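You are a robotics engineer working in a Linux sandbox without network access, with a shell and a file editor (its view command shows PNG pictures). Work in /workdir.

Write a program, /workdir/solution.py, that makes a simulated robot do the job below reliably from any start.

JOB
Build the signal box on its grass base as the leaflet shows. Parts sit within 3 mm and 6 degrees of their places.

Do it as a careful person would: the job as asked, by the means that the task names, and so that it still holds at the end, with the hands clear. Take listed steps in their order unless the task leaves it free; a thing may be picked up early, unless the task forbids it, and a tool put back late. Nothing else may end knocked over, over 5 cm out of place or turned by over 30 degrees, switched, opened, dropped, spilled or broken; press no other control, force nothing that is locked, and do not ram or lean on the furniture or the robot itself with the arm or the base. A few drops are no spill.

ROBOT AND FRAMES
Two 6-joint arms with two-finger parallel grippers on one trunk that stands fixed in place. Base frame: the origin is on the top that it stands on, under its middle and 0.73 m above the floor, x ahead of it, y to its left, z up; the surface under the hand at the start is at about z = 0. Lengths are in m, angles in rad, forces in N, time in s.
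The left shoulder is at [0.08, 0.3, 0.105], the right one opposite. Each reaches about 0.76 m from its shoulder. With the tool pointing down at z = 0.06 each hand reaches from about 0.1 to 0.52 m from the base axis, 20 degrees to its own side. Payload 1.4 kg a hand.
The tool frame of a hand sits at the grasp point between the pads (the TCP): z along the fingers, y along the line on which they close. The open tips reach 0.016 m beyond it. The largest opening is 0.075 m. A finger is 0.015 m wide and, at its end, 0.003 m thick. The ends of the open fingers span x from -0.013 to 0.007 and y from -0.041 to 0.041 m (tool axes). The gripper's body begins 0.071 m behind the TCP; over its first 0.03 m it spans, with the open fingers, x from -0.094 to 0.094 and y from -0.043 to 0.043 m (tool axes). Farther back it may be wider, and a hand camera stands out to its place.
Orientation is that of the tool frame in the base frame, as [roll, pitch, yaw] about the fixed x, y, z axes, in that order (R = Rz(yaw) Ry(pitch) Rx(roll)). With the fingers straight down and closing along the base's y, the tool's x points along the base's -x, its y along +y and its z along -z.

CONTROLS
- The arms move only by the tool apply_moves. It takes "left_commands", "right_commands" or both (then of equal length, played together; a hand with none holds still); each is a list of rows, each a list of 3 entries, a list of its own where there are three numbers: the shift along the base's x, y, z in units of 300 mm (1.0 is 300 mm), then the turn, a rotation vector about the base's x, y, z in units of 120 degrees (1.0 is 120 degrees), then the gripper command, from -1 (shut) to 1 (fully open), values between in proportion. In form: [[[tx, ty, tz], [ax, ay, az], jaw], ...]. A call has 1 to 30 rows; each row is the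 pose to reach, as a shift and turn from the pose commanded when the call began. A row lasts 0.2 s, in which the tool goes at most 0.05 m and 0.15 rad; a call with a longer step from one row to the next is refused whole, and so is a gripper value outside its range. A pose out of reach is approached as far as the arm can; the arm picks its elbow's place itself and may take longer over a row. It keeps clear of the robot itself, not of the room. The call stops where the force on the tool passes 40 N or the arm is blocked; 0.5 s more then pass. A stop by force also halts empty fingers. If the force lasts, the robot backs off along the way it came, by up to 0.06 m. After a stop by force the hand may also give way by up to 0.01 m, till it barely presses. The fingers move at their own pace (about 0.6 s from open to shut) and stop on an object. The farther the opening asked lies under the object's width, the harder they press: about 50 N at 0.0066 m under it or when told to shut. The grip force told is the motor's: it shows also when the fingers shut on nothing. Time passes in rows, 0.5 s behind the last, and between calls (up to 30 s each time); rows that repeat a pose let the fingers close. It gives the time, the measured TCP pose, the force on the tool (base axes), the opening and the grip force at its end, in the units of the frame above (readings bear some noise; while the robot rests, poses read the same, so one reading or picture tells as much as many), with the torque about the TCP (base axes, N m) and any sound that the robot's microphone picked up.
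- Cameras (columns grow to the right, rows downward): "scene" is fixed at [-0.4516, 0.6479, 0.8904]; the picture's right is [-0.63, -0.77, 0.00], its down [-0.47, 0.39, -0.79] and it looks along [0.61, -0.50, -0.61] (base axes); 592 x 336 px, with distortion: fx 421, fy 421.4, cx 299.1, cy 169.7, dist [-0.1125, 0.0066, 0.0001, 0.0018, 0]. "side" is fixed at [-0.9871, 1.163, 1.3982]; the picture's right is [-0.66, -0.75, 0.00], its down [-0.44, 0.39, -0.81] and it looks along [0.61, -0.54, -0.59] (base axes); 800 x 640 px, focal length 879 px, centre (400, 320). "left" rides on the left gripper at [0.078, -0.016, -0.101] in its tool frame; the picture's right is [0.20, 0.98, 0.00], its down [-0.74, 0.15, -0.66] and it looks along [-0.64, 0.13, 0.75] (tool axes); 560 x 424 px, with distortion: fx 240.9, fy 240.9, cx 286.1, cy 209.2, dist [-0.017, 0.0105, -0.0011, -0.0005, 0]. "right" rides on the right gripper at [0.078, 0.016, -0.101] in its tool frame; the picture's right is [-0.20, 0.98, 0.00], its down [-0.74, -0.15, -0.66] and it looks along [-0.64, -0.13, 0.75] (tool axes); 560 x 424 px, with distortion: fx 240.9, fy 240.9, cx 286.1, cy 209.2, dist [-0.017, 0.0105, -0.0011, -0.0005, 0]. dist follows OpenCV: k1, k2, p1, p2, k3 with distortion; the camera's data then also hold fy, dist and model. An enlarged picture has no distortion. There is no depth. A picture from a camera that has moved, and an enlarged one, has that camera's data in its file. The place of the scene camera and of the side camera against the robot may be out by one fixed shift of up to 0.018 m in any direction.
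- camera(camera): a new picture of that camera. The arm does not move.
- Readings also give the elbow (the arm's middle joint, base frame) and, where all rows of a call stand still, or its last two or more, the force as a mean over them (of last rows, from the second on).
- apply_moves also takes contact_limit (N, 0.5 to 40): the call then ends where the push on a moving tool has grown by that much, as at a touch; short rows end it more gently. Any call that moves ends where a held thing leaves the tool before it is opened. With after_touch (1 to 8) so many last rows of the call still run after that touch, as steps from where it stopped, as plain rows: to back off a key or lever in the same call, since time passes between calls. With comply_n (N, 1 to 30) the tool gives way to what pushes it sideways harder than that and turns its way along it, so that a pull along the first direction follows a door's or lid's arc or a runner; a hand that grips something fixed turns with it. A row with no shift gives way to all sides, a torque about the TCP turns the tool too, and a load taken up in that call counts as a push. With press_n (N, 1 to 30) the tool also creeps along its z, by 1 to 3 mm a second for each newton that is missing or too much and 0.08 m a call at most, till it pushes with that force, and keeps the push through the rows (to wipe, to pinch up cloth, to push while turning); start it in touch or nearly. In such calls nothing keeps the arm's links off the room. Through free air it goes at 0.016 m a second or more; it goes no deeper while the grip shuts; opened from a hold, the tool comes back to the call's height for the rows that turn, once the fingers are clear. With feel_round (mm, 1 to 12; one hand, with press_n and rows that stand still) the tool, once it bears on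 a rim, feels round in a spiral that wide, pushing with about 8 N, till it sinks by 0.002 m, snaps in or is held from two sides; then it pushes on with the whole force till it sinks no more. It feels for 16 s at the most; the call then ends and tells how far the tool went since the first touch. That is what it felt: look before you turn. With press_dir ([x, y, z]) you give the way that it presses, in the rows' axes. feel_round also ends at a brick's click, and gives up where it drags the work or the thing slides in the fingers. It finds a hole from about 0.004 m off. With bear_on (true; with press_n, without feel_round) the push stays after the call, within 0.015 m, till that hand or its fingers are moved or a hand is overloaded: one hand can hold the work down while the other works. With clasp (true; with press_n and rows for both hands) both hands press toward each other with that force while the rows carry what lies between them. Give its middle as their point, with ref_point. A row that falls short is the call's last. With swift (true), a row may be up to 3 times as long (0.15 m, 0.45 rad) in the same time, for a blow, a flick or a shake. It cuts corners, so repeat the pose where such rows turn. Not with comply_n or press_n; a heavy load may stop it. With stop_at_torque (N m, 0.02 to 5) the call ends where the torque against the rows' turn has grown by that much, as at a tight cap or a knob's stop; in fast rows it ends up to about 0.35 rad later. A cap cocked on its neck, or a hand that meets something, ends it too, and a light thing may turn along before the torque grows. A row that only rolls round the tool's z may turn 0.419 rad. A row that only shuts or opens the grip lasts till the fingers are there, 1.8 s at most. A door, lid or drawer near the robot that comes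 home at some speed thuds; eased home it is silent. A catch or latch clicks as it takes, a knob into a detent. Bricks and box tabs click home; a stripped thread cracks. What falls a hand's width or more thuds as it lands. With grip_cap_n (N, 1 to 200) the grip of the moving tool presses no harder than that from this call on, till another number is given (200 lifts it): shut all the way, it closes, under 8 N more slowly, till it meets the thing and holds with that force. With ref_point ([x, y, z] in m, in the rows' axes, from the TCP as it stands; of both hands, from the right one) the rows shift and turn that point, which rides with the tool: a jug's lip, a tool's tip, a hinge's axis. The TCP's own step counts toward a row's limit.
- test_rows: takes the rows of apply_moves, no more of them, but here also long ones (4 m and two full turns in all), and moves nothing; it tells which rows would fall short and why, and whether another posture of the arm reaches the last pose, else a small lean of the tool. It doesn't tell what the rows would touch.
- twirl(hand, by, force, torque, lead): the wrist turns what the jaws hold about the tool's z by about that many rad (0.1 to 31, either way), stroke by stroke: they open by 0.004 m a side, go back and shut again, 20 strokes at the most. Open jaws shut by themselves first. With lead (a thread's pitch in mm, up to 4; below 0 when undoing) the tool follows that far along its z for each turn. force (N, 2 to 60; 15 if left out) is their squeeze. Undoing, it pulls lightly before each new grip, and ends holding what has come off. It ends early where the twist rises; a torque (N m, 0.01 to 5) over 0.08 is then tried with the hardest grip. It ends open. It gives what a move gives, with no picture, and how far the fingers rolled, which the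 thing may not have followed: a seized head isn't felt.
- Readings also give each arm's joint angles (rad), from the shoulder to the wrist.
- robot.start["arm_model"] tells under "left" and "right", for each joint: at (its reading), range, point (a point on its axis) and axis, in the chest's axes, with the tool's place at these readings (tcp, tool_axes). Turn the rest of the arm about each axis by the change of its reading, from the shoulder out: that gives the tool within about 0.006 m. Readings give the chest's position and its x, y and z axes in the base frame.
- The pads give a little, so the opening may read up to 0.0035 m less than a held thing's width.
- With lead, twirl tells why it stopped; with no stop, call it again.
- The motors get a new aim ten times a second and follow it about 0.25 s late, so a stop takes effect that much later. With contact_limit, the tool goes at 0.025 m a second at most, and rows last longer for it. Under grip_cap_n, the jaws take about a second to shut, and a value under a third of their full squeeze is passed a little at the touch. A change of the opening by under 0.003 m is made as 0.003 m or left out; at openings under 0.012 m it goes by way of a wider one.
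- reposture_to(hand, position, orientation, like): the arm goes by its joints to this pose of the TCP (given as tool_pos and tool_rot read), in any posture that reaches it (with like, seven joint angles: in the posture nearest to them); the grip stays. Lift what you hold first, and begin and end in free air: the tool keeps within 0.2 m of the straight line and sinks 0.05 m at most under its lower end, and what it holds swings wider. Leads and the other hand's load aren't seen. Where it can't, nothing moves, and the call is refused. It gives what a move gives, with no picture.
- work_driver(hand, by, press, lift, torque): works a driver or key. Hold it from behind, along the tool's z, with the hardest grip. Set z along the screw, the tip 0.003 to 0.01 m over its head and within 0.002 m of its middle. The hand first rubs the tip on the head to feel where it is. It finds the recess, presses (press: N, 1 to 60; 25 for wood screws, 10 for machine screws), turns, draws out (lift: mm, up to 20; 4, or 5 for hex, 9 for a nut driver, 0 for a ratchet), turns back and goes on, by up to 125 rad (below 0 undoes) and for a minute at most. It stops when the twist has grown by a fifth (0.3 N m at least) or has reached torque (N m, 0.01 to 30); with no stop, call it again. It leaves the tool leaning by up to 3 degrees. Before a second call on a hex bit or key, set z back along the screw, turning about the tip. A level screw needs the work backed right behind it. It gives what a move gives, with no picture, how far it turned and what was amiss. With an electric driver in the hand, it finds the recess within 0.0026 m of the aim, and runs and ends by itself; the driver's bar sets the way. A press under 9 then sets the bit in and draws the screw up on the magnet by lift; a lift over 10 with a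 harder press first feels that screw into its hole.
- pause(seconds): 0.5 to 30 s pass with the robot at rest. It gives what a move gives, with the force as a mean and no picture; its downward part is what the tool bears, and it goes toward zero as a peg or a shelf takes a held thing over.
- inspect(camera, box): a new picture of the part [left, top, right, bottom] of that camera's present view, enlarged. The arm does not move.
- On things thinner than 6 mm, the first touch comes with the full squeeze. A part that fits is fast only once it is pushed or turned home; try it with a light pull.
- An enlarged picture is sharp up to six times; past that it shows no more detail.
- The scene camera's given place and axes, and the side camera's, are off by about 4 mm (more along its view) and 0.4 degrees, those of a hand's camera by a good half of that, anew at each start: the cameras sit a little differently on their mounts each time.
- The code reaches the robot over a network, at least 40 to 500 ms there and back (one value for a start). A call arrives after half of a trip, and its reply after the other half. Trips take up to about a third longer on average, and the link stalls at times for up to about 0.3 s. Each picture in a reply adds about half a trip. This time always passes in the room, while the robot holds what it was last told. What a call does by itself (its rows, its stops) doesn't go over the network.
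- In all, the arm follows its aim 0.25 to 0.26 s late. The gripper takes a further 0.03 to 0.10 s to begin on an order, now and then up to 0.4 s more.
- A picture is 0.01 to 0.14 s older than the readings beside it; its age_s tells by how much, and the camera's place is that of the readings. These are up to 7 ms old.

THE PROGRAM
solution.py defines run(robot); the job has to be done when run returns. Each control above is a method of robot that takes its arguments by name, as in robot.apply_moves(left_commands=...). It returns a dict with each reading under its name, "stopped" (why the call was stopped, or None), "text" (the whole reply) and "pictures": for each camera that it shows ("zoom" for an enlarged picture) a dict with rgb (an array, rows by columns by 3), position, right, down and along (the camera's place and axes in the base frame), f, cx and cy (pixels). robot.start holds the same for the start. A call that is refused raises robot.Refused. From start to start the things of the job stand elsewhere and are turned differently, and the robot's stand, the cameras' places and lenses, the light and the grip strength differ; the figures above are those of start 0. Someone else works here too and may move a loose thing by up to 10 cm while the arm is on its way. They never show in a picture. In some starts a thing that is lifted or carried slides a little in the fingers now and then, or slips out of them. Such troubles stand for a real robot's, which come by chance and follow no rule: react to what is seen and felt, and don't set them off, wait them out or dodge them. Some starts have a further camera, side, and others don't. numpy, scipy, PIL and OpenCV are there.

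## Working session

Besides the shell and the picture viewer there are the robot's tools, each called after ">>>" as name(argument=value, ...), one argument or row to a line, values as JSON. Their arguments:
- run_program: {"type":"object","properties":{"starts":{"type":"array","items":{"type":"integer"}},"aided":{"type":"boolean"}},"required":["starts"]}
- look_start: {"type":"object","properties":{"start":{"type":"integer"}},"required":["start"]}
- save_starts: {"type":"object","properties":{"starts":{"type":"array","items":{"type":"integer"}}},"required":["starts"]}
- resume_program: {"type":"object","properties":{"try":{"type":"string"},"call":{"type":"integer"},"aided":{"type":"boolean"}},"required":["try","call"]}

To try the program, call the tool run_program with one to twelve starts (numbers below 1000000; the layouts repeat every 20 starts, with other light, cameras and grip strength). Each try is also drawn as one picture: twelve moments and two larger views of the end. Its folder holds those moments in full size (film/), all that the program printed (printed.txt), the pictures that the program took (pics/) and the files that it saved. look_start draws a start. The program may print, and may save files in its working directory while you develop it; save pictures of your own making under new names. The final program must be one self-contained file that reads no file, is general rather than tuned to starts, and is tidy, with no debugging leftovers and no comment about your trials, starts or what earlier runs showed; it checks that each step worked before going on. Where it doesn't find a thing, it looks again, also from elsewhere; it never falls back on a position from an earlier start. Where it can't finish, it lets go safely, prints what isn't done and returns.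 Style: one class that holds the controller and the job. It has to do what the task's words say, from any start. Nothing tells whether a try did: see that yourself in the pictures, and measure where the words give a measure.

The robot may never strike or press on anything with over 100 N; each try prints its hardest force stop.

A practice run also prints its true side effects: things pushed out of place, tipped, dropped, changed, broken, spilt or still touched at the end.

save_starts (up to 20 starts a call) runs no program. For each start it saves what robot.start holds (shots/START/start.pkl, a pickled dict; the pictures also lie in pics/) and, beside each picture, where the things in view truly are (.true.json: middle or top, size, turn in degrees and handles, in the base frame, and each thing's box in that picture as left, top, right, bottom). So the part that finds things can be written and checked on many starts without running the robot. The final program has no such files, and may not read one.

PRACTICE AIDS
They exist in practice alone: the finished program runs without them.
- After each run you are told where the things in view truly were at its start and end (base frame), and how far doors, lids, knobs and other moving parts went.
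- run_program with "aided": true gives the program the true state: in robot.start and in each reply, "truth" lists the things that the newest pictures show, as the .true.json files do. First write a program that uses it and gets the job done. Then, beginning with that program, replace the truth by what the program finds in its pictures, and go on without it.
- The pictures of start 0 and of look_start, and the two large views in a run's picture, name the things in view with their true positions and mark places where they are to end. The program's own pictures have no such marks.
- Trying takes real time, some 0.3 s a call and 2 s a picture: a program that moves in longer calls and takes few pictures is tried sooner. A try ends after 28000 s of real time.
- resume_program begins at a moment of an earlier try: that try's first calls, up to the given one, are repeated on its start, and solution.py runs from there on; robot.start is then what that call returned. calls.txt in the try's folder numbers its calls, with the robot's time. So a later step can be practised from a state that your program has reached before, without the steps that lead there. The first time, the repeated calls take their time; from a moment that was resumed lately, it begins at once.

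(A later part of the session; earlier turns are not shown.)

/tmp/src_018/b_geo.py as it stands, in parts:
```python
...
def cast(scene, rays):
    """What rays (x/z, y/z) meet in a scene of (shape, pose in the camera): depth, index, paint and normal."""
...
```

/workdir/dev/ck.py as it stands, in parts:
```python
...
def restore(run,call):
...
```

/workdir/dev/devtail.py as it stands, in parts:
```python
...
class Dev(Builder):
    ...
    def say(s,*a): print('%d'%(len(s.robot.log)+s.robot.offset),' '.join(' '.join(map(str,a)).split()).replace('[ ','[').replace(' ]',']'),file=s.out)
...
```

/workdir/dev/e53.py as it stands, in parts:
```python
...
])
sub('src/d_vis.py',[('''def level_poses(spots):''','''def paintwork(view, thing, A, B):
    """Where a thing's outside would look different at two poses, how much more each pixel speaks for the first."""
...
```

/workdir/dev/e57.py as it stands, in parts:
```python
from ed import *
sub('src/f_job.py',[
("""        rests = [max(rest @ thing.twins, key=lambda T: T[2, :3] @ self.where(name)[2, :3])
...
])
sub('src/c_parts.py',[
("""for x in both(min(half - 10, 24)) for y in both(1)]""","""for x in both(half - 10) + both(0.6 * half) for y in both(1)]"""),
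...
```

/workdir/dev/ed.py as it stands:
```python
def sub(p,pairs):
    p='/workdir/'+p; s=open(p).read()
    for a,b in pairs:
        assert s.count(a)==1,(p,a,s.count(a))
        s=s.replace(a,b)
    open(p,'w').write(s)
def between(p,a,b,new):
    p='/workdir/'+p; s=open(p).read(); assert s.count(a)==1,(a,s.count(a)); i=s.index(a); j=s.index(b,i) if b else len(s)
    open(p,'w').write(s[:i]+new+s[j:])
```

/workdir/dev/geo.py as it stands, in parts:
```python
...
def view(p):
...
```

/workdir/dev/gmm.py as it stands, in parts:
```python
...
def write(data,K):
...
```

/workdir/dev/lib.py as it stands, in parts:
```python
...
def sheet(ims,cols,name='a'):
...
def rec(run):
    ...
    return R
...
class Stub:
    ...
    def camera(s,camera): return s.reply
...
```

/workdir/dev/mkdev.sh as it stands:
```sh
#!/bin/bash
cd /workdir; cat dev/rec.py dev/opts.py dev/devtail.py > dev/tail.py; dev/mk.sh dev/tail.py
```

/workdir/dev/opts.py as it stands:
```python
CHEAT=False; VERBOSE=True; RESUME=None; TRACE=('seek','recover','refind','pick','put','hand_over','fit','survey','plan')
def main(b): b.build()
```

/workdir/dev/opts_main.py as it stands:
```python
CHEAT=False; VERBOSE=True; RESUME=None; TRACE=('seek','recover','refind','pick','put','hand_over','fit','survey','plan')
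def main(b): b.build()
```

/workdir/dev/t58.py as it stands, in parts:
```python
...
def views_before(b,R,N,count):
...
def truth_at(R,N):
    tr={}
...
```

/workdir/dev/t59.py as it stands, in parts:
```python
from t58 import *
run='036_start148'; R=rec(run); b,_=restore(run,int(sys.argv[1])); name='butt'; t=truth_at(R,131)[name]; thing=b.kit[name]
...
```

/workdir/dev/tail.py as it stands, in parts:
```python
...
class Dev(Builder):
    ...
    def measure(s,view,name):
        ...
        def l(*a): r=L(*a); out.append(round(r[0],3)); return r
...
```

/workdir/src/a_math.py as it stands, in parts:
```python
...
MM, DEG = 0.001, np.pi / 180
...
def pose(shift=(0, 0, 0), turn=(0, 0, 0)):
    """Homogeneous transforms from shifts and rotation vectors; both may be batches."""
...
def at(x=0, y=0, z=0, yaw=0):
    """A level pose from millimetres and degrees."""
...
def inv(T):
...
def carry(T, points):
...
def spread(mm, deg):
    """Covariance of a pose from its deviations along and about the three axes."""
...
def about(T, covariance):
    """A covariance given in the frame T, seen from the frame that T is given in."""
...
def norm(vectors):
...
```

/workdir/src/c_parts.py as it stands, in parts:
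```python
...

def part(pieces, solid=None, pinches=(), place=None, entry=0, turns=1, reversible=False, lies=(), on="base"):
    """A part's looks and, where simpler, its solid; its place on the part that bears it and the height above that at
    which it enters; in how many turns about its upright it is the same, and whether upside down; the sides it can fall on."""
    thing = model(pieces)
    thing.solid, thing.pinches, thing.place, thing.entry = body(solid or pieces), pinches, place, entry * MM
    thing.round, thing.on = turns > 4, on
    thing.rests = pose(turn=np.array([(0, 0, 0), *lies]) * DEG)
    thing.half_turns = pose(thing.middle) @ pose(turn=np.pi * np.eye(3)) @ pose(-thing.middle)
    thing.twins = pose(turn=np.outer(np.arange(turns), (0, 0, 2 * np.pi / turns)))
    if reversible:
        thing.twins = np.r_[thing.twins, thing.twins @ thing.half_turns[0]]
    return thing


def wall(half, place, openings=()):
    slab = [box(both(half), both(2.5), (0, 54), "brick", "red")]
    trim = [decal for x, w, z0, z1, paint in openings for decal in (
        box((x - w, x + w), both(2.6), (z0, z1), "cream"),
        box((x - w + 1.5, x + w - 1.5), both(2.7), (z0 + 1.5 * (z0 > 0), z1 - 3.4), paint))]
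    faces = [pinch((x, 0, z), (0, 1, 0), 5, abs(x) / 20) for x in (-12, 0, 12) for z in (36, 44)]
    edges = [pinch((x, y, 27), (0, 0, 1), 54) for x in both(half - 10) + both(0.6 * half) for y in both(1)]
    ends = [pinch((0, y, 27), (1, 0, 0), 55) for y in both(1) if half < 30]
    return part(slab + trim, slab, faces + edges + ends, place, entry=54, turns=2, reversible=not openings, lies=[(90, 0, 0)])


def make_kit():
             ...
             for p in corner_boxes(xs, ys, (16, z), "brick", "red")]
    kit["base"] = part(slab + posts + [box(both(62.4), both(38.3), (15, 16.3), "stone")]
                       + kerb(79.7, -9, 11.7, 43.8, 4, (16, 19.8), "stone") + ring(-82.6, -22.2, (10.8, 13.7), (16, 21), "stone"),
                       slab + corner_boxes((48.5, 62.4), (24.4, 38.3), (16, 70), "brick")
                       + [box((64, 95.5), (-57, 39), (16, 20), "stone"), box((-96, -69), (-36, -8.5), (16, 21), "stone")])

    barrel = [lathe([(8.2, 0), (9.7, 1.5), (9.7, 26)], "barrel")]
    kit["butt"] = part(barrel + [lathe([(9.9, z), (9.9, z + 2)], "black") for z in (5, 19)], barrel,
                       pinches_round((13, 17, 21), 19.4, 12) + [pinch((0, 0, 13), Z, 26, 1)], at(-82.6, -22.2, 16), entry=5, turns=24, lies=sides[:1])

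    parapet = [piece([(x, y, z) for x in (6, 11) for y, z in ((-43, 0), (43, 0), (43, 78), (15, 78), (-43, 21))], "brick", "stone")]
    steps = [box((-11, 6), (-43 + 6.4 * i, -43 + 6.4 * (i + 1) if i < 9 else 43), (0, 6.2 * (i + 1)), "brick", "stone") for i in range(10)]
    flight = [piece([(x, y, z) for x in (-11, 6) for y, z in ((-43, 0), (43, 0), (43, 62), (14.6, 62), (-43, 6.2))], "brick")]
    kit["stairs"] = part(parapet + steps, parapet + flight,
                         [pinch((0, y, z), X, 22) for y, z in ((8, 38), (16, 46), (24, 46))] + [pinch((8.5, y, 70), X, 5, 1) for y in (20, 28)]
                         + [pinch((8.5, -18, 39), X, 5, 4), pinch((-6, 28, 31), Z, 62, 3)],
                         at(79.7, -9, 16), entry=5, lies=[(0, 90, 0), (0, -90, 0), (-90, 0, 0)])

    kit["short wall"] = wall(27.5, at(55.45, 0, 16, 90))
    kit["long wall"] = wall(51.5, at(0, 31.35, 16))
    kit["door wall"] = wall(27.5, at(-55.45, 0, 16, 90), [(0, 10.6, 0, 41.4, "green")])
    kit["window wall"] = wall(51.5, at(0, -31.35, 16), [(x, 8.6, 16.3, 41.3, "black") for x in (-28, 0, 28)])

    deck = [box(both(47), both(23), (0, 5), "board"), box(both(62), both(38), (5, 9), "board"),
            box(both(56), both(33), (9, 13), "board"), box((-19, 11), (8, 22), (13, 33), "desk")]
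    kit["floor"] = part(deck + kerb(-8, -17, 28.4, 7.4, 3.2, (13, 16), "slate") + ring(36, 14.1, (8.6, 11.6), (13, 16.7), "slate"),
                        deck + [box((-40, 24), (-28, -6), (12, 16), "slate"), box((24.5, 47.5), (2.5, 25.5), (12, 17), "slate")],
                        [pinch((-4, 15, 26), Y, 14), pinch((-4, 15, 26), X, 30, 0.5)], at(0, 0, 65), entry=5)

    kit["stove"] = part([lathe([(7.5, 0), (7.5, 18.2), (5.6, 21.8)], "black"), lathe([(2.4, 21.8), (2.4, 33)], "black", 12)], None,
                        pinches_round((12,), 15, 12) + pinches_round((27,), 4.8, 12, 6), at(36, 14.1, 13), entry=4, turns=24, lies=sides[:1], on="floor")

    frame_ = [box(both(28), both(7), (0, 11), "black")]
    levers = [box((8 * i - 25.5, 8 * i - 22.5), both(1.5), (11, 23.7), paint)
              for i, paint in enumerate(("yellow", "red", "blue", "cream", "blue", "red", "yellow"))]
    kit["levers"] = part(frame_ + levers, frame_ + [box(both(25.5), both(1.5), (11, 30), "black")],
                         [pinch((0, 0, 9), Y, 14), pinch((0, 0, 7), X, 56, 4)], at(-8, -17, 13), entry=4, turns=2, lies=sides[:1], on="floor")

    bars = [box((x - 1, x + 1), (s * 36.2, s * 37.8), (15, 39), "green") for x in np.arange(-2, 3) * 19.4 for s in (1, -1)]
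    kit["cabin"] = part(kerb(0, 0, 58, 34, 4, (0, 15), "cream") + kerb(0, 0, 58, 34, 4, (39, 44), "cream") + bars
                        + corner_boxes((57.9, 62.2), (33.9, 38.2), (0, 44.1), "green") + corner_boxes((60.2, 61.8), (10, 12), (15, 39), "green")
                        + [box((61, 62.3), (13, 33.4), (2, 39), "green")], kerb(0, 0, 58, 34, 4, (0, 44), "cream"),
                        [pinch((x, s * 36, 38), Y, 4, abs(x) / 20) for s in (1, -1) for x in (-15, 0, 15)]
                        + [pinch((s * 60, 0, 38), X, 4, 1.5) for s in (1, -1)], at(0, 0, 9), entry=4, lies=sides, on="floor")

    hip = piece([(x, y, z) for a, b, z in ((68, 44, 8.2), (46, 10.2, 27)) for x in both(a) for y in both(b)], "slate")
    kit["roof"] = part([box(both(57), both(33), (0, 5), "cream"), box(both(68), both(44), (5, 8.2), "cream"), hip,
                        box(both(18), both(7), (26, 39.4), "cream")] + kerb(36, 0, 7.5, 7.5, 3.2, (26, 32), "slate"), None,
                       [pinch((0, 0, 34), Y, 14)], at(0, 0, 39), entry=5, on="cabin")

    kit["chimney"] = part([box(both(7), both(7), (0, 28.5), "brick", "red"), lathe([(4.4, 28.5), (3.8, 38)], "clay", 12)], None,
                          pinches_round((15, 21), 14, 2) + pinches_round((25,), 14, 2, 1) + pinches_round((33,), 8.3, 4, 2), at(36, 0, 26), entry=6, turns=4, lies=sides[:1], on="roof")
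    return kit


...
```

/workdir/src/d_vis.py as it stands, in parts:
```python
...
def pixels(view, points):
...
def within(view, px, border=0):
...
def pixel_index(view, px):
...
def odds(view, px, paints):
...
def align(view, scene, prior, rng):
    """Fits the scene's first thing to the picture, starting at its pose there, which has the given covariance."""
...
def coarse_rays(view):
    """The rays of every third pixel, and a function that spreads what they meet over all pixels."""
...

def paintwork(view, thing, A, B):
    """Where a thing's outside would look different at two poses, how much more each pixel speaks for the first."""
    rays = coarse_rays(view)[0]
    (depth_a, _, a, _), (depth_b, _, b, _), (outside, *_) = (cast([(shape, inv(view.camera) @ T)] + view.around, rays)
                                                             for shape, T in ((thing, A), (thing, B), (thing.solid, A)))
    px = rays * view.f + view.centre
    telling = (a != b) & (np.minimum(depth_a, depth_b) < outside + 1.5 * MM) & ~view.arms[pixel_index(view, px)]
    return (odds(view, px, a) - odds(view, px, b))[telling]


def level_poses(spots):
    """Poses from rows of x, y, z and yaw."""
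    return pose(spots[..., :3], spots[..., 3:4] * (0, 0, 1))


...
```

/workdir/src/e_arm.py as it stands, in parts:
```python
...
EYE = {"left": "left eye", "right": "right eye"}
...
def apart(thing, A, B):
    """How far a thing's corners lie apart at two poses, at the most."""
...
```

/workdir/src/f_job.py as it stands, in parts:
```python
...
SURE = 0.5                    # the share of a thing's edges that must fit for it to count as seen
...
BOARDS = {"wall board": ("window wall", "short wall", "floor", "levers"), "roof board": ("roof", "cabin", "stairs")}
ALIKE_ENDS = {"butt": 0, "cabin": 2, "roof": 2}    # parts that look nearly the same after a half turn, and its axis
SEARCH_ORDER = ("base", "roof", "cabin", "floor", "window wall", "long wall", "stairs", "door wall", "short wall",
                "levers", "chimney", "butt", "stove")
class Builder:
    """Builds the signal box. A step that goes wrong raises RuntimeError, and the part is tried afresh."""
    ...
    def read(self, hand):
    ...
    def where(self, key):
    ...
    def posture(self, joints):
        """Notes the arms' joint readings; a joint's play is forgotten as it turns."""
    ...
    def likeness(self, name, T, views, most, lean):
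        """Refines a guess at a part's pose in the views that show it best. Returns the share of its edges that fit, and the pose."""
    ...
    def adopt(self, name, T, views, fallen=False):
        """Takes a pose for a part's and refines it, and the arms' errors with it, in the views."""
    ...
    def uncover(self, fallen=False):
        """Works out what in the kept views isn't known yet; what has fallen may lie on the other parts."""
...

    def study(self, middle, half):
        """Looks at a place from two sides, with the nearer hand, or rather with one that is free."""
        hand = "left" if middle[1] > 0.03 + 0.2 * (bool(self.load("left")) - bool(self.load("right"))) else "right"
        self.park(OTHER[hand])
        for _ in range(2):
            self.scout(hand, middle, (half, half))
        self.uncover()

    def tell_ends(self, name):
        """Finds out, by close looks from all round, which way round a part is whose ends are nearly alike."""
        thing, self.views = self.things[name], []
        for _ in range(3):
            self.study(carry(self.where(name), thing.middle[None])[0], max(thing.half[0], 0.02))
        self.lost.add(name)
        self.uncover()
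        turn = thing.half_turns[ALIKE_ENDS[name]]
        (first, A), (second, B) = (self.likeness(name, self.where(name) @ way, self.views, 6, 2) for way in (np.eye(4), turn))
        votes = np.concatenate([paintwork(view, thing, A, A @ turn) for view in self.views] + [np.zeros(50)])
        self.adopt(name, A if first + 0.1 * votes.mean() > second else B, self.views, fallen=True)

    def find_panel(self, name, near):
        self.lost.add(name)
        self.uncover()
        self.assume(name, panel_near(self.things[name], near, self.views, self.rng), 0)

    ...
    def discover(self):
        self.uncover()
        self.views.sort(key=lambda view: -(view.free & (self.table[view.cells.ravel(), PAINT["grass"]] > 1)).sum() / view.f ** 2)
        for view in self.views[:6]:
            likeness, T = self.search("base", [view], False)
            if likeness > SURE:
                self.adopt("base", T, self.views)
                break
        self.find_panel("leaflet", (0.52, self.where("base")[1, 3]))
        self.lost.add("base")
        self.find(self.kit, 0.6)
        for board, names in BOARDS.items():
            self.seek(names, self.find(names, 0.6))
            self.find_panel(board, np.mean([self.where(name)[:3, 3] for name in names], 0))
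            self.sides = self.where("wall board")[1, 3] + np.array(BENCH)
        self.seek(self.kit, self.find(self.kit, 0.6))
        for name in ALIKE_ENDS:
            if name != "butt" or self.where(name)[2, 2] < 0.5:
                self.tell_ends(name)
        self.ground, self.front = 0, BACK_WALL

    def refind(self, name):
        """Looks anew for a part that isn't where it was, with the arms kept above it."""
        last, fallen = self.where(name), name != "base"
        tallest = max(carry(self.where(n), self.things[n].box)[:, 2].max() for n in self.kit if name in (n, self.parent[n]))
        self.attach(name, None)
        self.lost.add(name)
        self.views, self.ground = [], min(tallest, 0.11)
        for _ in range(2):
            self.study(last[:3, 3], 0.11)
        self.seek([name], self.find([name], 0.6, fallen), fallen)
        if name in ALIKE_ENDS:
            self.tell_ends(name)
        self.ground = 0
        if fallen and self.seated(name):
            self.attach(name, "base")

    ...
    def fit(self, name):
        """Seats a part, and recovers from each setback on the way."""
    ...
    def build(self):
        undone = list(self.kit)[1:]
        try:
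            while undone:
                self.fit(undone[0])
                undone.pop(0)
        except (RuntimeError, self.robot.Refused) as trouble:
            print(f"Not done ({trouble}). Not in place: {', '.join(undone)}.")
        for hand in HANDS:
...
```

```bash
cd /workdir/dev; python3 - <<'E'
from ed import *
sub('src/d_vis.py',[('''    (depth_a, _, a, _), (depth_b, _, b, _), (outside, *_) = (cast([(shape, inv(view.camera) @ T)] + view.around, rays)
                                                             for shape, T in ((thing, A), (thing, B), (thing.solid, A)))
    px = rays * view.f + view.centre
    telling = (a != b) & (np.minimum(depth_a, depth_b) < outside + 1.5 * MM) & ~view.arms[pixel_index(view, px)]
''','''    (depth_a, _, a, _), (depth_b, _, b, _), (outside, first, *_), (_, second, *_) = (
        cast([(shape, inv(view.camera) @ T)] + view.around, rays) for shape in (thing, thing.solid) for T in (A, B))
    px = rays * view.f + view.centre
    telling = (a != b) & (first == 0) & (second == 0) & (np.minimum(depth_a, depth_b) < outside + 1.5 * MM) & ~view.arms[pixel_index(view, px)]
''')])
E
sed -i 's/^from t58 import \*/from t58 import *\nfrom rp import draw/' t59.py; python3 t59.py 106 2>&1 | tail -4; cd ../runs; awk '$1>=393 && $1<=440' 036_start149/log.txt | grep -vE "reach|settle" | cut -c1-130 | head -30;  awk '$1>=537 && $1<=575' 036_start157/log.txt | grep -vE "reach|settle" | cut -c1-130 | head -30; awk '$1>=395 && $1<=430 && $4=="inspect"{printf $1" "}' 036_start149/calls.txt; echo; awk '$1>=537 && $1<=570 && $4=="inspect"{printf $1" "}' 036_start157/calls.txt
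```

```text
[-2.76 -0.5   3.81  0.    0.14] [ 0.   -0.    1.    0.01]
0.6845437616387338 0.5105966742745354 0.0 [[ 179.56 -438.05   28.28]] [-0.01 -0.01  1.  ] [[ 179.54 -437.98   28.16]] [-0.01  0.01 -1.  ] [0.183, -0.438, 0.021]
0.6919925512104284 0.5202482037883737 0.0 [[ 179.5  -438.     28.64]] [-0.01 -0.01  1.  ] [[ 179.58 -437.91   29.25]] [-0.01  0.01 -1.  ] [0.183, -0.438, 0.021]
0.6964618249534451 0.5142203334423014 0.0 [[ 179.49 -437.98   28.67]] [-0.01 -0.01  1.  ] [[ 179.33 -437.93   28.73]] [-0.01  0.01 -1.  ] [0.183, -0.438, 0.021]
393 DROP short wall row 14 hand z 0.223 ([0.461, 0.176, 0.003], 8.0, 90)
394 !! the short wall has slipped out of the fingers
394 > recover
395 > refind short wall
395 study [0.5 0.18 0.18] 0.11
401 study [0.5 0.18 0.18] 0.11
407 search short wall 0.75 [-0. 2. 4. -89. 3.]
407 > seek
407 > plan short wall
537 DROP door wall row 9 hand z 0.147 ([0.441, 0.379, 0.036], 99.0, 90)
538 !! the door wall has slipped out of the fingers
538 > recover
540 > refind door wall
540 study [0.4 0.34 0.1] 0.11
547 study [0.4 0.34 0.1] 0.11
553 search door wall 0.66 [2. 3. -2. 78. -88.]
553 > seek
553 > plan door wall
553 plan door wall left cost 1.1 seat [2. 0. 47.] dir [-0.26 0. -0.97] w 0.005 0.1s
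553 > pick door wall
564 > plan door wall
564 plan door wall left cost 0.7 seat [2. -0. 46.] dir [-0.26 -0. -0.97] w 0.005 0.0s
564 > put door wall
571 rel bo Pbo [2.4 0.8 78.7] [-0.5 -0.6 1.5] err [-0.4 0.9 -0.3] tilt 90
574 obs r zoom base stairs short long door(MISS) cabin
575 rel bo Pbo [-1.2 0.6 58.9] [0.3 0.3 0.2] err [-1. -0.9 0.9] tilt 90
397 398 400 401 403 404 406 407 
543 544 546 547 549 550 552 553 557 560 567 570 
```

```bash
cd /workdir/dev; cat > t60.py <<'E'
from t58 import *
ims=[]
for run,N,name,cnt in (('036_start149',407,'short wall',8),('036_start157',553,'door wall',8),('036_start148',277,'short wall',8)):
    R=rec(run); b,_=restore(run,N); vs=views_before(b,R,N,cnt); b.views=vs; b.uncover(); k=0
    for v in vs:
        p=pixels(v,carry(inv(v.camera)@b.where(name),b.kit[name].box)); c=p.mean(0)
        if within(v,p).all() and k<4:
            r=np.ptp(p,axis=0).max()*.6; M=np.array([[170/r,0,170-c[0]*170/r],[0,170/r,170-c[1]*170/r]]); ims.append(cv2.warpAffine(v.image,M,(340,340),flags=cv2.INTER_CUBIC).clip(0,255).astype('u1')); k+=1
    ims+=[np.zeros((340,340,3),'u1')]*(4-k)
sheet(ims,4)
E
python3 t60.py 2>&1 | tail -3
```

```text
(no output)
```

View /workdir/pics/a.png

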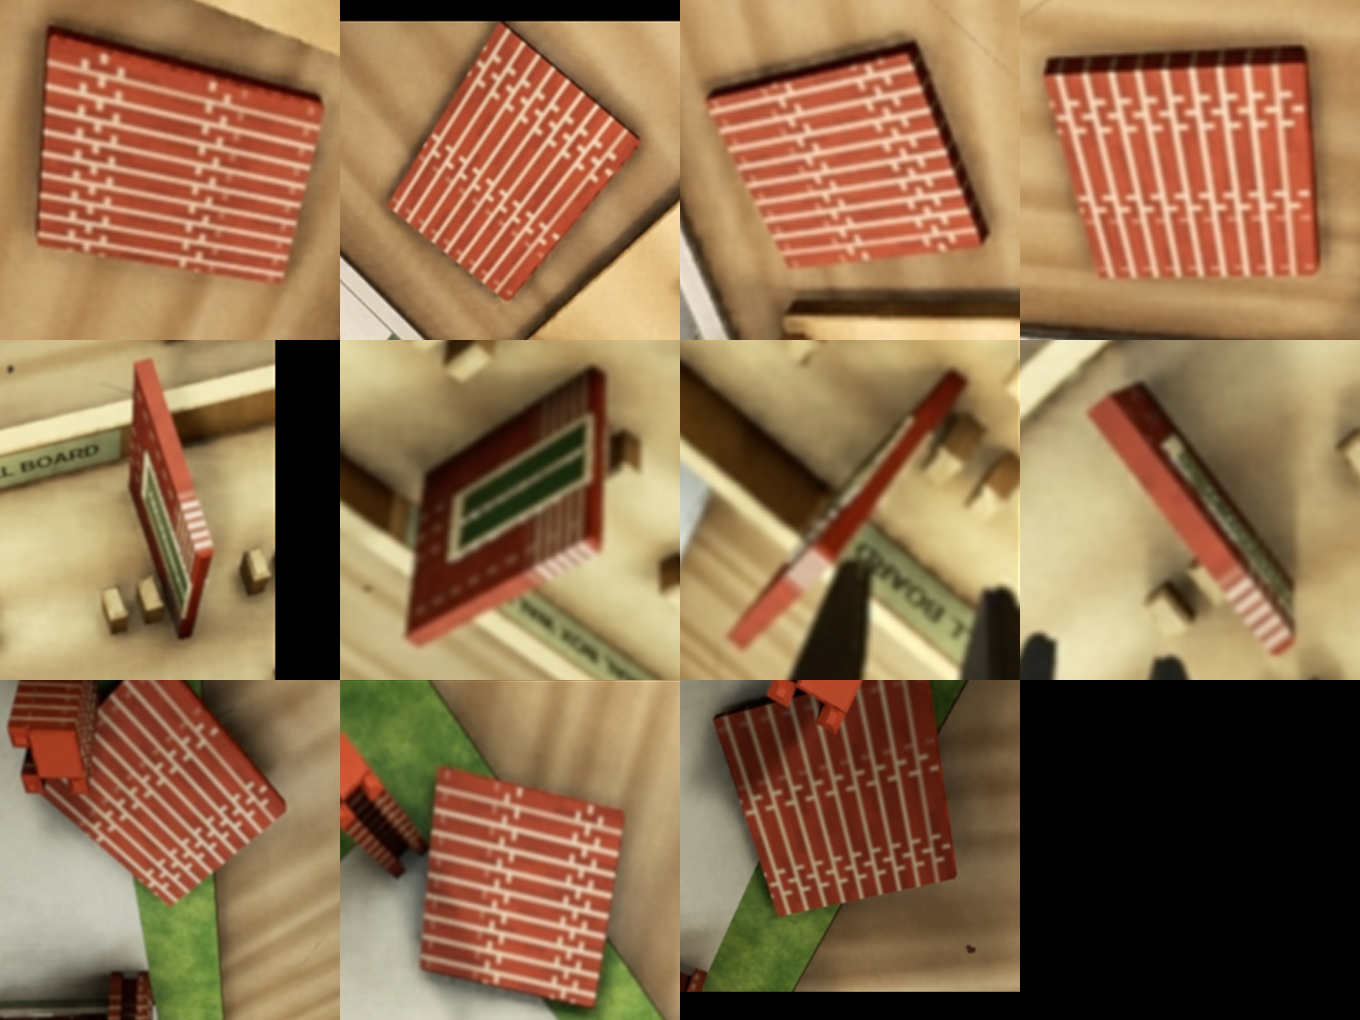

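```bash
cd /workdir/dev; cat > t61.py <<'E'
from t58 import *
ims=[]
def rect(v,T,half):
    s=-np.sign(T[:3,1]@T[:3,3]); X,Z=np.meshgrid(np.arange(-34,34,.25),np.arange(58,-4,-.25)); P=np.dstack([X,0*X+2.5*s,Z])*MM
    return cv2.remap(v.image,pixels(v,carry(T,P.reshape(-1,3))).reshape(X.shape+(2,)).astype('f4'),None,cv2.INTER_CUBIC),s
for run in sys.argv[1:]:
    R=rec(run); d=glob.glob(f'/workdir/runs/{run}*')[0]; L=[l.split() for l in open(d+'/log.txt')]
    for name in ('short wall','long wall'):
        N=[int(l[0]) for l in L if l[1:5]==['>','pick']+name.split()][0]; M=[int(l[0]) for l in L if l[1:5]==['>','put']+name.split()][0]
        for c,E,cnt in ((N,M,2),):
            b,_=restore(run,c); b.views=views_before(b,R,E,cnt)
            for v in b.views:
                b.posture(v.q); b.measure(v,name); b.measure(v,name); T=inv(b.where(EYE[v.hand]))@b.where(name)
                im,s=rect(v,T,0); p=im[:,60:-60,1].mean(1); p=p-cv2.GaussianBlur(p,(0,0),12).ravel(); z=np.arange(58,-4,-.25)
                pk=[z[i] for i in range(8,len(p)-8) if p[i]==p[i-8:i+9].max() and p[i]>1]; print(run,name,s,np.array(pk))
                ims.append((im*150/im[30:-30,40:-40,0].mean()).clip(0,255).astype('u1'))
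sheet(ims,4)
E
python3 t61.py 035_start123 035_start124 035_start126 2>&1 | tail -14
```

```text
035_start123 short wall -1.0 []
035_start123 short wall -1.0 []
035_start123 long wall -1.0 [43.5]
035_start123 long wall -1.0 [56.   44.75 34.5 ]
035_start124 short wall 1.0 [55.25 50.75 45.   39.5  34.   28.25 22.5  17.   11.25]
035_start124 short wall 1.0 [51.75 46.25 40.75 35.25 29.75 24.25 18.75 13.    6.    0.25]
035_start124 long wall 1.0 [42.]
035_start124 long wall 1.0 [53.   42.75 32.5  21.25]
035_start126 short wall 1.0 []
035_start126 short wall 1.0 [49.5 44.  38.  21.5]
035_start126 long wall 1.0 []
035_start126 long wall 1.0 [52.   42.25 31.75 20.25]
```

View /workdir/pics/a.png

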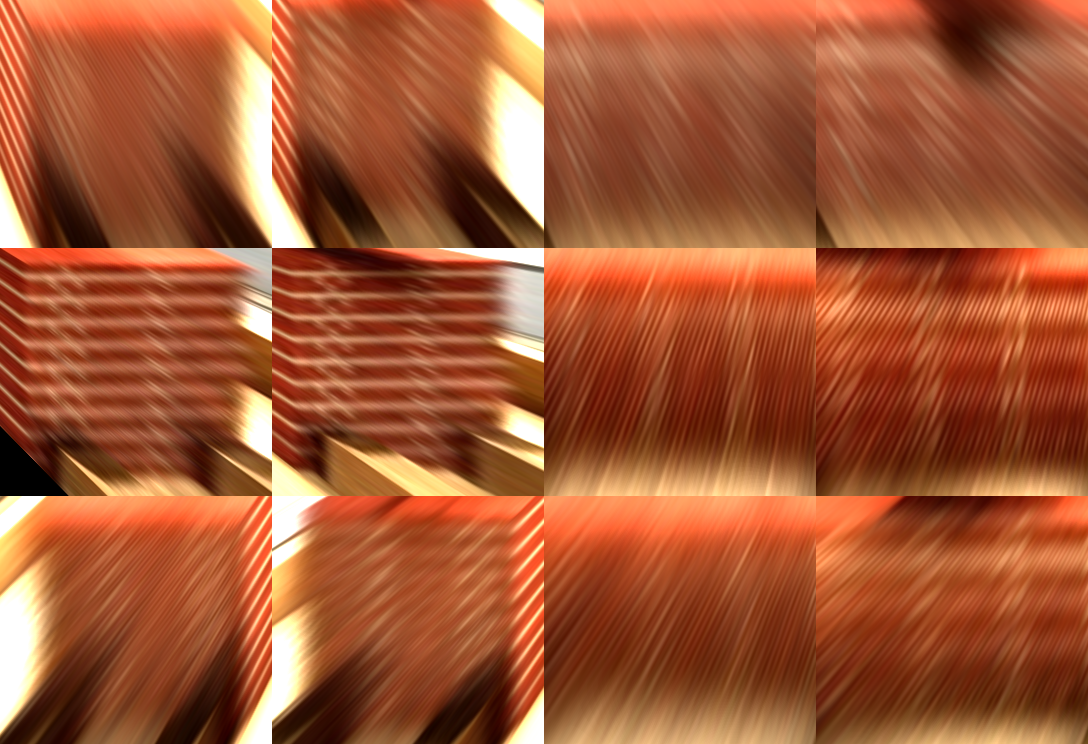

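```bash
cd /workdir/dev; python3 - <<'E'
s=open('t61.py').read()
s=s.replace("for c,E,cnt in ((N,M,2),):","import re; cks=sorted(int(re.findall(r'ck(\\d+)',f)[0]) for f in glob.glob(d+'/ck*.pkl')); c=[c for c in cks if c>M][0]\n        for c,E,cnt in ((c,c,2),):").replace("for v in b.views:","for v in b.views[:1]:").replace("sheet(ims,4)","sheet(ims,4)")
open('t61.py','w').write(s)
E
python3 t61.py 035_start123 035_start124 035_start126 035_start134 035_start51 035_start130 2>&1 | tail -14
```

```text
/workdir/dev/t61.py:17: RuntimeWarning: invalid value encountered in cast
  ims.append((im*150/im[30:-30,40:-40,0].mean()).clip(0,255).astype('u1'))
035_start123 short wall -1.0 [54.75 50.5  45.   39.25 33.5  28.   22.25 16.5  10.75  5.  ]
035_start123 long wall -1.0 [53.75 45.   42.5  33.75 22.5  11.    2.5 ]
035_start124 short wall 1.0 [54.75 50.5  45.   39.25 33.5  27.75 22.25 16.5  10.75  5.  ]
035_start124 long wall -1.0 [53.5  44.75 42.25 33.5  22.25 11.  ]
035_start126 short wall 1.0 [54.5  51.   45.   38.25 31.75 25.5  19.   12.5 ]
035_start126 long wall 1.0 [54.25 45.   42.5  33.75 22.25 11.    2.25]
035_start134 short wall 1.0 []
035_start134 long wall -1.0 [53.5  45.   42.5  33.75 22.5  11.5   2.75  0.  ]
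035_start51 short wall -1.0 [54.25 50.   44.5  38.75 33.   27.5  21.75 16.   10.25  4.75]
035_start51 long wall -1.0 [54.   45.25 42.5  34.   22.75 11.5   2.75 -1.75]
035_start130 short wall 1.0 [52.   45.5  39.   32.5  26.25 19.75 13.25]
035_start130 long wall 1.0 [53.5  44.75 42.25 33.5  22.25 10.75  2.25]
```

View /workdir/pics/a.png

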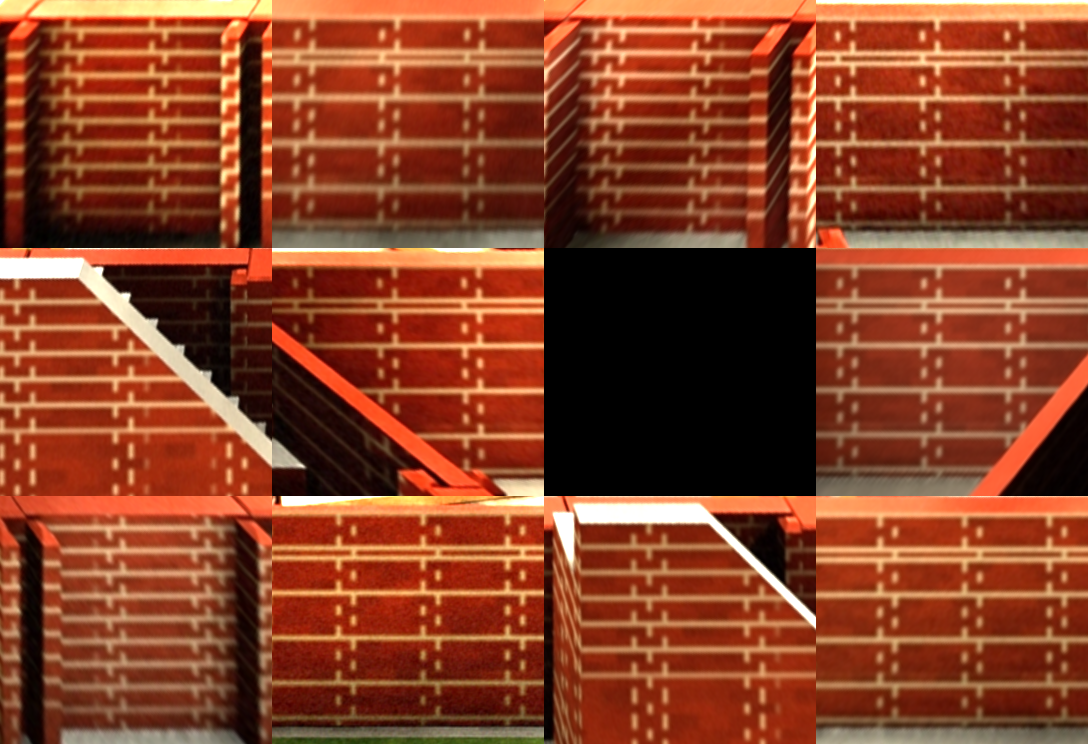

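```bash
cd /workdir/dev; python3 - <<'E'
from ed import *
between('src/d_vis.py','def paintwork(','def level_poses','''def paintwork(view, thing, poses):
    """Where a thing's outside would look different at some poses in the camera, how much each pixel speaks for each."""
    rays = coarse_rays(view)[0]
    (depths, _, paints, _), (outsides, indices, _, _) = (map(np.array, zip(*(cast([(shape, T)] + view.around, rays) for T in poses)))
                                                         for shape in (thing, thing.solid))
    px = rays * view.f + view.centre
    telling = (paints != paints[0]).any(0) & (indices == 0).all(0) & (depths.min(0) < outsides[0] + 1.5 * MM)
    return odds(view, px, paints)[:, telling & ~view.arms[pixel_index(view, px)]]


def mortar(view, thing, poses):
    """How much lighter a wall's face is along its mortar lines than beside them, for some poses in the camera."""
    points = np.array([[(x, 0, z + beside) for x in np.linspace(-20, 20, 15) for z in thing.courses] for beside in (0, -1.3, 1.3)]) * MM
    faces = poses @ pose(np.outer(-np.sign((poses[:, :3, 1] * poses[:, :3, 3]).sum(1)), (0, thing.half[1], 0)))
    index = pixel_index(view, pixels(view, carry(faces[:, None], points.reshape(3, -1, 3))))
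    light = np.log(view.image[..., 1].ravel()[index] + 8)
    return np.clip(light[:, 0] - light[:, 1:].mean(1), -0.4, 0.4) * view.clear[index].all(1)


''')
sub('src/c_parts.py',[('''turns=1, reversible=False, lies=(), on="base"):
    """A part's looks and, where simpler, its solid; its place on the part that bears it and the height above that at
    which it enters; in how many turns about its upright it is the same, and whether upside down; the sides it can fall on."""''',
'''turns=1, lies=(), alike=(), courses=(), on="base"):
    """A part's looks and, where simpler, its solid; its place on the part that bears it and the height above that at
    which it enters; in how many turns about its upright it is the same; the sides it can fall on; the turns after which
    it looks nearly the same, and the heights of mortar lines that tell these apart."""'''),
('thing.round, thing.on = turns > 4, on','thing.round, thing.courses, thing.on = turns > 4, courses, on'),
('''    thing.half_turns = pose(thing.middle) @ pose(turn=np.pi * np.eye(3)) @ pose(-thing.middle)
''','''    thing.half_turns, thing.ways = (pose(thing.middle) @ pose(turn=np.array(angles) * DEG) @ pose(-thing.middle)
                                    for angles in (180 * np.eye(3), [(0, 0, 0), *alike]))
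'''),
('''    if reversible:
        thing.twins = np.r_[thing.twins, thing.twins @ thing.half_turns[0]]
''',''),
('def wall(half, place, openings=()):','def wall(half, place, openings=(), courses=()):'),
('''turns=2, reversible=not openings, lies=[(90, 0, 0)])''','''turns=2, lies=[(90, 0, 0)],
                alike=[(0, angle, 0) for angle in ((90, 180, 270) if half < 30 else (180,))], courses=courses)'''),
('entry=5, turns=24, lies=sides[:1])','entry=5, turns=24,\n                       lies=sides[:1], alike=[(180, 0, 0)])'),
('wall(27.5, at(55.45, 0, 16, 90))','wall(27.5, at(55.45, 0, 16, 90), courses=5 + 5.7 * np.arange(9))'),
('wall(51.5, at(0, 31.35, 16))','wall(51.5, at(0, 31.35, 16), courses=(2.5, 11.1, 22.4, 33.7, 42.4, 45))'),
('entry=4, lies=sides, on="floor")','entry=4,\n                        lies=sides, alike=[(0, 0, 180)], on="floor")'),
('entry=5, on="cabin")','entry=5, alike=[(0, 0, 180)], on="cabin")'),
])
sub('src/f_job.py',[('''ALIKE_ENDS = {"butt": 0, "cabin": 2, "roof": 2}    # parts that look nearly the same after a half turn, and its axis
''',''),
('''        for name in ALIKE_ENDS:
            if name != "butt" or self.where(name)[2, 2] < 0.5:
                self.tell_ends(name)
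''','''        for name in self.kit:
            if name in ("cabin", "roof") or self.where(name)[2, 2] < 0.5:
                self.tell_ends(name)
'''),
('''        if name in ALIKE_ENDS:
            self.tell_ends(name)
        self.ground = 0
''','''        self.tell_ends(name)
        self.ground = 0
''')])
between('src/f_job.py','    def tell_ends(','    def find_panel','''    def merits(self, name):
        """How well the kept views bear out each way round that a part may be, and its pose that way. In doubt, it is the right way up."""
        thing = self.things[name]
        scores, poses = map(np.array, zip(*(self.likeness(name, self.where(name) @ way, self.views, 6, 2) for way in thing.ways)))
        fits = [align(view, [(thing, inv(view.camera) @ poses[0])] + view.around, about(pose(thing.middle), spread(3, 1)), self.rng) for view in self.views]
        for marks, weight in ((paintwork, 0.1), (mortar, 1)):
            votes = [marks(view, thing, fit.pose @ thing.ways) for view, fit in zip(self.views, fits) if fit and fit.quality > SURE]
            scores += weight * np.concatenate(votes + [np.zeros((len(poses), 50))], 1).mean(1)
        return scores + 0.02 * poses[:, 2, 2], poses

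    def tell_ends(self, name):
        """Finds out, by close looks from all round, which way round a part is that looks nearly the same in several."""
        thing, self.views = self.things[name], []
        if len(thing.ways) > 1:
            for _ in range(3):
                self.study(carry(self.where(name), thing.middle[None])[0], max(thing.half[0], 0.02))
            self.lost.add(name)
            self.uncover()
            scores, poses = self.merits(name)
            self.adopt(name, poses[scores.argmax()], self.views, fallen=True)

''')
s=open('devtail.py').read()
a=s.index("    def tell_ends"); b=s.index("    def study")
s=s[:a]+"""    def merits(s,name):
        r=super().merits(name); s.say('ends',name,r[0].round(3).tolist()); return r
"""+s[b:]
open('devtail.py','w').write(s)
E
cat > t62.py <<'E'
from t58 import *
import lib
for arg in sys.argv[1:]:
    run=arg; R=rec(run); d=glob.glob(f'/workdir/runs/{run}*')[0]; cks=sorted(int(re.findall(r'ck(\d+)',f)[0]) for f in glob.glob(d+'/ck*.pkl'))
    L=[l.split() for l in open(d+'/log.txt')]
    for n,l in enumerate(L):
        if l[1]=='search' and l[3]=='wall' and int(l[0])>140 and int(l[0]) in cks: name=' '.join(l[2:4]); N=int(l[0]); c=[N]; cnt=8
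        elif l[1]=='ends':
            N=int(l[0]); c=[c for c in cks if c>=N]; name=None; cnt=6
            if not c: continue
        else: continue
        b,_=restore(run,c[0])
        if not name:
            mid=np.array([float(x) for x in re.findall(r'-?\d+\.\d*',' '.join(L[n-1][2:]))][:3]); name=min(('butt','cabin','roof'),key=lambda k:norm(b.where(k)[:2,3]-mid[:2]))
        b.views=views_before(b,R,N,cnt); t=truth_at(R,N)[name]; thing=b.kit[name]; b.lost.add(name); b.uncover()
        log=[]
        G=Builder.merits.__globals__; P,M=G['paintwork'],G['mortar']; pv=[];mv=[]
        G['paintwork']=lambda *a:(pv.append(P(*a)),pv[-1])[1]; G['mortar']=lambda *a:(mv.append(M(*a)),mv[-1])[1]
        s,poses=b.merits(name); G['paintwork'],G['mortar']=P,M; f=lambda v:np.concatenate(v+[np.zeros((len(s),50))],1).mean(1)
        print(run[-3:],N,name,'true',t['yaw'],t['tilt'],'est',[(round(np.degrees(np.arctan2(T[1,0],T[0,0]))),round(np.degrees(np.arccos(T[2,2])))) for T in poses],'S',s,'p',.1*f(pv),'m',f(mv),len(pv),flush=True)
E
N=70 ./par.sh t62.py 036_start145 036_start148 036_start149 036_start157 035_start126 034_start132
```

```text
145 121 cabin true -39.0 0 est [(-39, 0), (141, 0)] S [0.91 0.6 ] p [ 0.1  -0.19] m [0. 0.] 6
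145 135 roof true 5.0 0 est [(6, 0), (-174, 0)] S [0.94 0.88] p [0. 0.] m [0. 0.] 6
145 174 butt true 151.0 0 est [(-107, 179), (-110, 1)] S [0.6  0.72] p [0. 0.] m [0. 0.] 6
145 406 short wall true -13.0 90 est [(-12, 90), (78, 88), (168, 90), (-102, 91)] S [1.18 1.01 0.89 0.78] p [ 0.08  0.12  0.08 -0.  ] m [ 0.2  -0.01 -0.11 -0.  ] 8
145 486 long wall true -88.0 90 est [(93, 92), (-87, 89)] S [0.91 0.84] p [ 0.03 -0.05] m [0.02 0.05] 7
145 514 door wall true -8.0 0 est [(173, 1), (27, 91), (-8, 179), (160, 89)] S [1.04 0.35 0.42 0.34] p [ 0.13 -0.06 -0.03 -0.07] m [0. 0. 0. 0.] 6
145 572 window wall true -56.0 94 est [(-56, 93), (125, 84)] S [0.9  0.59] p [ 0.05 -0.1 ] m [0. 0.] 5
145 953 cabin true -37.0 0 est [(-37, 0), (143, 0)] S [0.91 0.6 ] p [ 0.1  -0.19] m [0. 0.] 6
145 1040 roof true 16.0 0 est [(17, 0), (-163, 0)] S [0.93 0.87] p [0. 0.] m [0. 0.] 6
149 70 cabin true -93.0 0 est [(-93, 0), (87, 0)] S [0.86 0.51] p [ 0.09 -0.2 ] m [0. 0.] 5
149 83 roof true 6.0 0 est [(6, 0), (-174, 0)] S [0.92 0.85] p [0. 0.] m [0. 0.] 6
149 123 butt true 96.0 0 est [(69, 179), (67, 0)] S [0.65 0.79] p [0. 0.] m [0. 0.] 6
149 184 butt true -88.0 90 est [(-88, 90), (-88, 90)] S [0.68 0.66] p [0. 0.] m [0. 0.] 6
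149 260 butt true 162.0 90 est [(162, 90), (162, 91)] S [0.69 0.6 ] p [0. 0.] m [0. 0.] 6
149 407 short wall true 8.0 90 est [(-81, 92), (9, 91), (99, 88), (-171, 89)] S [0.7  1.14 0.98 0.85] p [-0.04  0.09  0.1   0.1 ] m [-0.02  0.17  0.01 -0.1 ] 5
149 586 long wall true 177.0 13 est [(177, 13), (-3, 167)] S [1.19 0.78] p [ 0.15 -0.07] m [0.07 0.  ] 7
149 609 long wall true -177.0 71 est [(-177, 71), (3, 109)] S [0.97 0.98] p [0.01 0.1 ] m [0.14 0.02] 5
149 665 door wall true 2.0 6 est [(-178, 6), (-35, 93), (2, 175), (144, 87)] S [1.   0.29 0.45 0.3 ] p [ 0.13 -0.06 -0.03 -0.07] m [0. 0. 0. 0.] 7
149 734 door wall true -9.0 69 est [(-8, 68), (81, 87), (172, 111), (-99, 90)] S [0.89 0.26 0.6  0.36] p [ 0.02 -0.12 -0.07 -0.12] m [0. 0. 0. 0.] 6
149 814 window wall true -152.0 90 est [(28, 91), (-151, 86)] S [0.87 0.49] p [ 0.06 -0.13] m [0. 0.] 6
149 1097 cabin true -92.0 0 est [(-92, 0), (88, 0)] S [0.9  0.52] p [ 0.12 -0.19] m [0. 0.] 5
149 1175 roof true 16.0 0 est [(16, 0), (-164, 0)] S [0.91 0.85] p [0. 0.] m [0. 0.] 6
126 68 butt true 149.0 90 est [(-86, 90), (-86, 91)] S [0.79 0.73] p [0. 0.] m [0. 0.] 6
148 77 cabin true -92.0 0 est [(-92, 1), (88, 0)] S [0.87 0.55] p [ 0.12 -0.18] m [0. 0.] 6
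148 90 roof true -85.0 0 est [(-85, 0), (95, 0)] S [0.89 0.82] p [0. 0.] m [0. 0.] 6
148 131 butt true -110.0 0 est [(-43, 179), (-47, 1)] S [0.5 0.7] p [0. 0.] m [0. 0.] 4
148 267 short wall true -174.0 90 est [(-174, 91), (-84, 89), (6, 88), (96, 90)] S [0.86 0.65 0.8  0.86] p [ 0.05 -0.02  0.01  0.07] m [-0.02 -0.01  0.03  0.01] 7
148 490 cabin true -92.0 0 est [(-91, 1), (89, 1)] S [0.82 0.56] p [ 0.1  -0.13] m [0. 0.] 5
148 619 cabin true -92.0 0 est [(-92, 1), (88, 1)] S [0.84 0.54] p [ 0.13 -0.19] m [0. 0.] 6
148 753 cabin true -92.0 0 est [(-92, 1), (88, 1)] S [0.85 0.49] p [ 0.12 -0.21] m [0. 0.] 6
148 852 long wall true -90.0 0 est [(-90, 1), (90, 179)] S [1.17 0.83] p [ 0.14 -0.04] m [0.08 0.  ] 6
148 908 door wall true -11.0 0 est [(169, 0), (-179, 90), (-11, 180), (-177, 90)] S [1.08 0.45 0.54 0.45] p [ 0.13 -0.07 -0.03 -0.06] m [0. 0. 0. 0.] 5
148 969 window wall true -101.0 90 est [(80, 90), (-100, 88)] S [0.94 0.58] p [ 0.1  -0.12] m [0. 0.] 6
148 1890 cabin true 123.0 90 est [(123, 90), (-57, 90)] S [0.8  0.54] p [ 0.09 -0.14] m [0. 0.] 6
157 71 cabin true -7.0 0 est [(-7, 0), (173, 0)] S [0.9  0.65] p [ 0.11 -0.09] m [0. 0.] 6
157 83 roof true -109.0 0 est [(-109, 0), (71, 0)] S [0.94 0.88] p [0. 0.] m [0. 0.] 6
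157 123 butt true 164.0 72 est [(118, 72), (118, 109)] S [0.71 0.58] p [0. 0.] m [0. 0.] 6
157 272 short wall true -90.0 90 est [(91, 87), (0, 106), (-90, 91), (180, 73)] S [0.9  0.8  0.72 0.64] p [0.   0.09 0.08 0.01] m [ 0.2  -0.01 -0.11  0.  ] 5
157 439 long wall true -85.0 90 est [(95, 91), (-85, 85)] S [0.69 0.53] p [ 0.04 -0.04] m [-0.03 -0.01] 6
157 553 door wall true 99.0 90 est [(177, 2), (142, 88), (-3, 178), (-54, 91)] S [0.67 0.58 0.52 0.84] p [ 0.01 -0.02 -0.04  0.05] m [0. 0. 0. 0.] 7
157 621 window wall true -132.0 100 est [(-132, 99), (49, 75)] S [0.9 0.5] p [ 0.08 -0.12] m [0. 0.] 6
157 774 window wall true -2.0 90 est [(178, 91), (-2, 88)] S [1.02 0.53] p [ 0.1  -0.15] m [0. 0.] 6
157 1101 cabin true -5.0 0 est [(-5, 0), (175, 0)] S [0.85 0.65] p [ 0.08 -0.1 ] m [0. 0.] 6
157 1174 roof true -126.0 0 est [(-126, 0), (54, 0)] S [0.94 0.88] p [0. 0.] m [0. 0.] 6
132 85 butt true -22.0 90 est [(-22, 90), (-22, 91)] S [0.71 0.62] p [0. 0.] m [0. 0.] 6
```

```bash
cd /workdir/dev; python3 - <<'E'
from ed import *
sub('src/f_job.py',[('(mortar, 1))','(mortar, 6))'),('''        except (RuntimeError, self.robot.Refused) as trouble:
            print(''','''        except Exception as trouble:
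            print(''')])
E
cat >> opts_main.py <<'E'
E
cd /workdir; sed -i 's/^def main(b): b.build()/def main(b): b.build()/' dev/opts_main.py; cp dev/opts_main.py dev/opts.py; dev/mkdev.sh
```

```text
1907 solution.py
```

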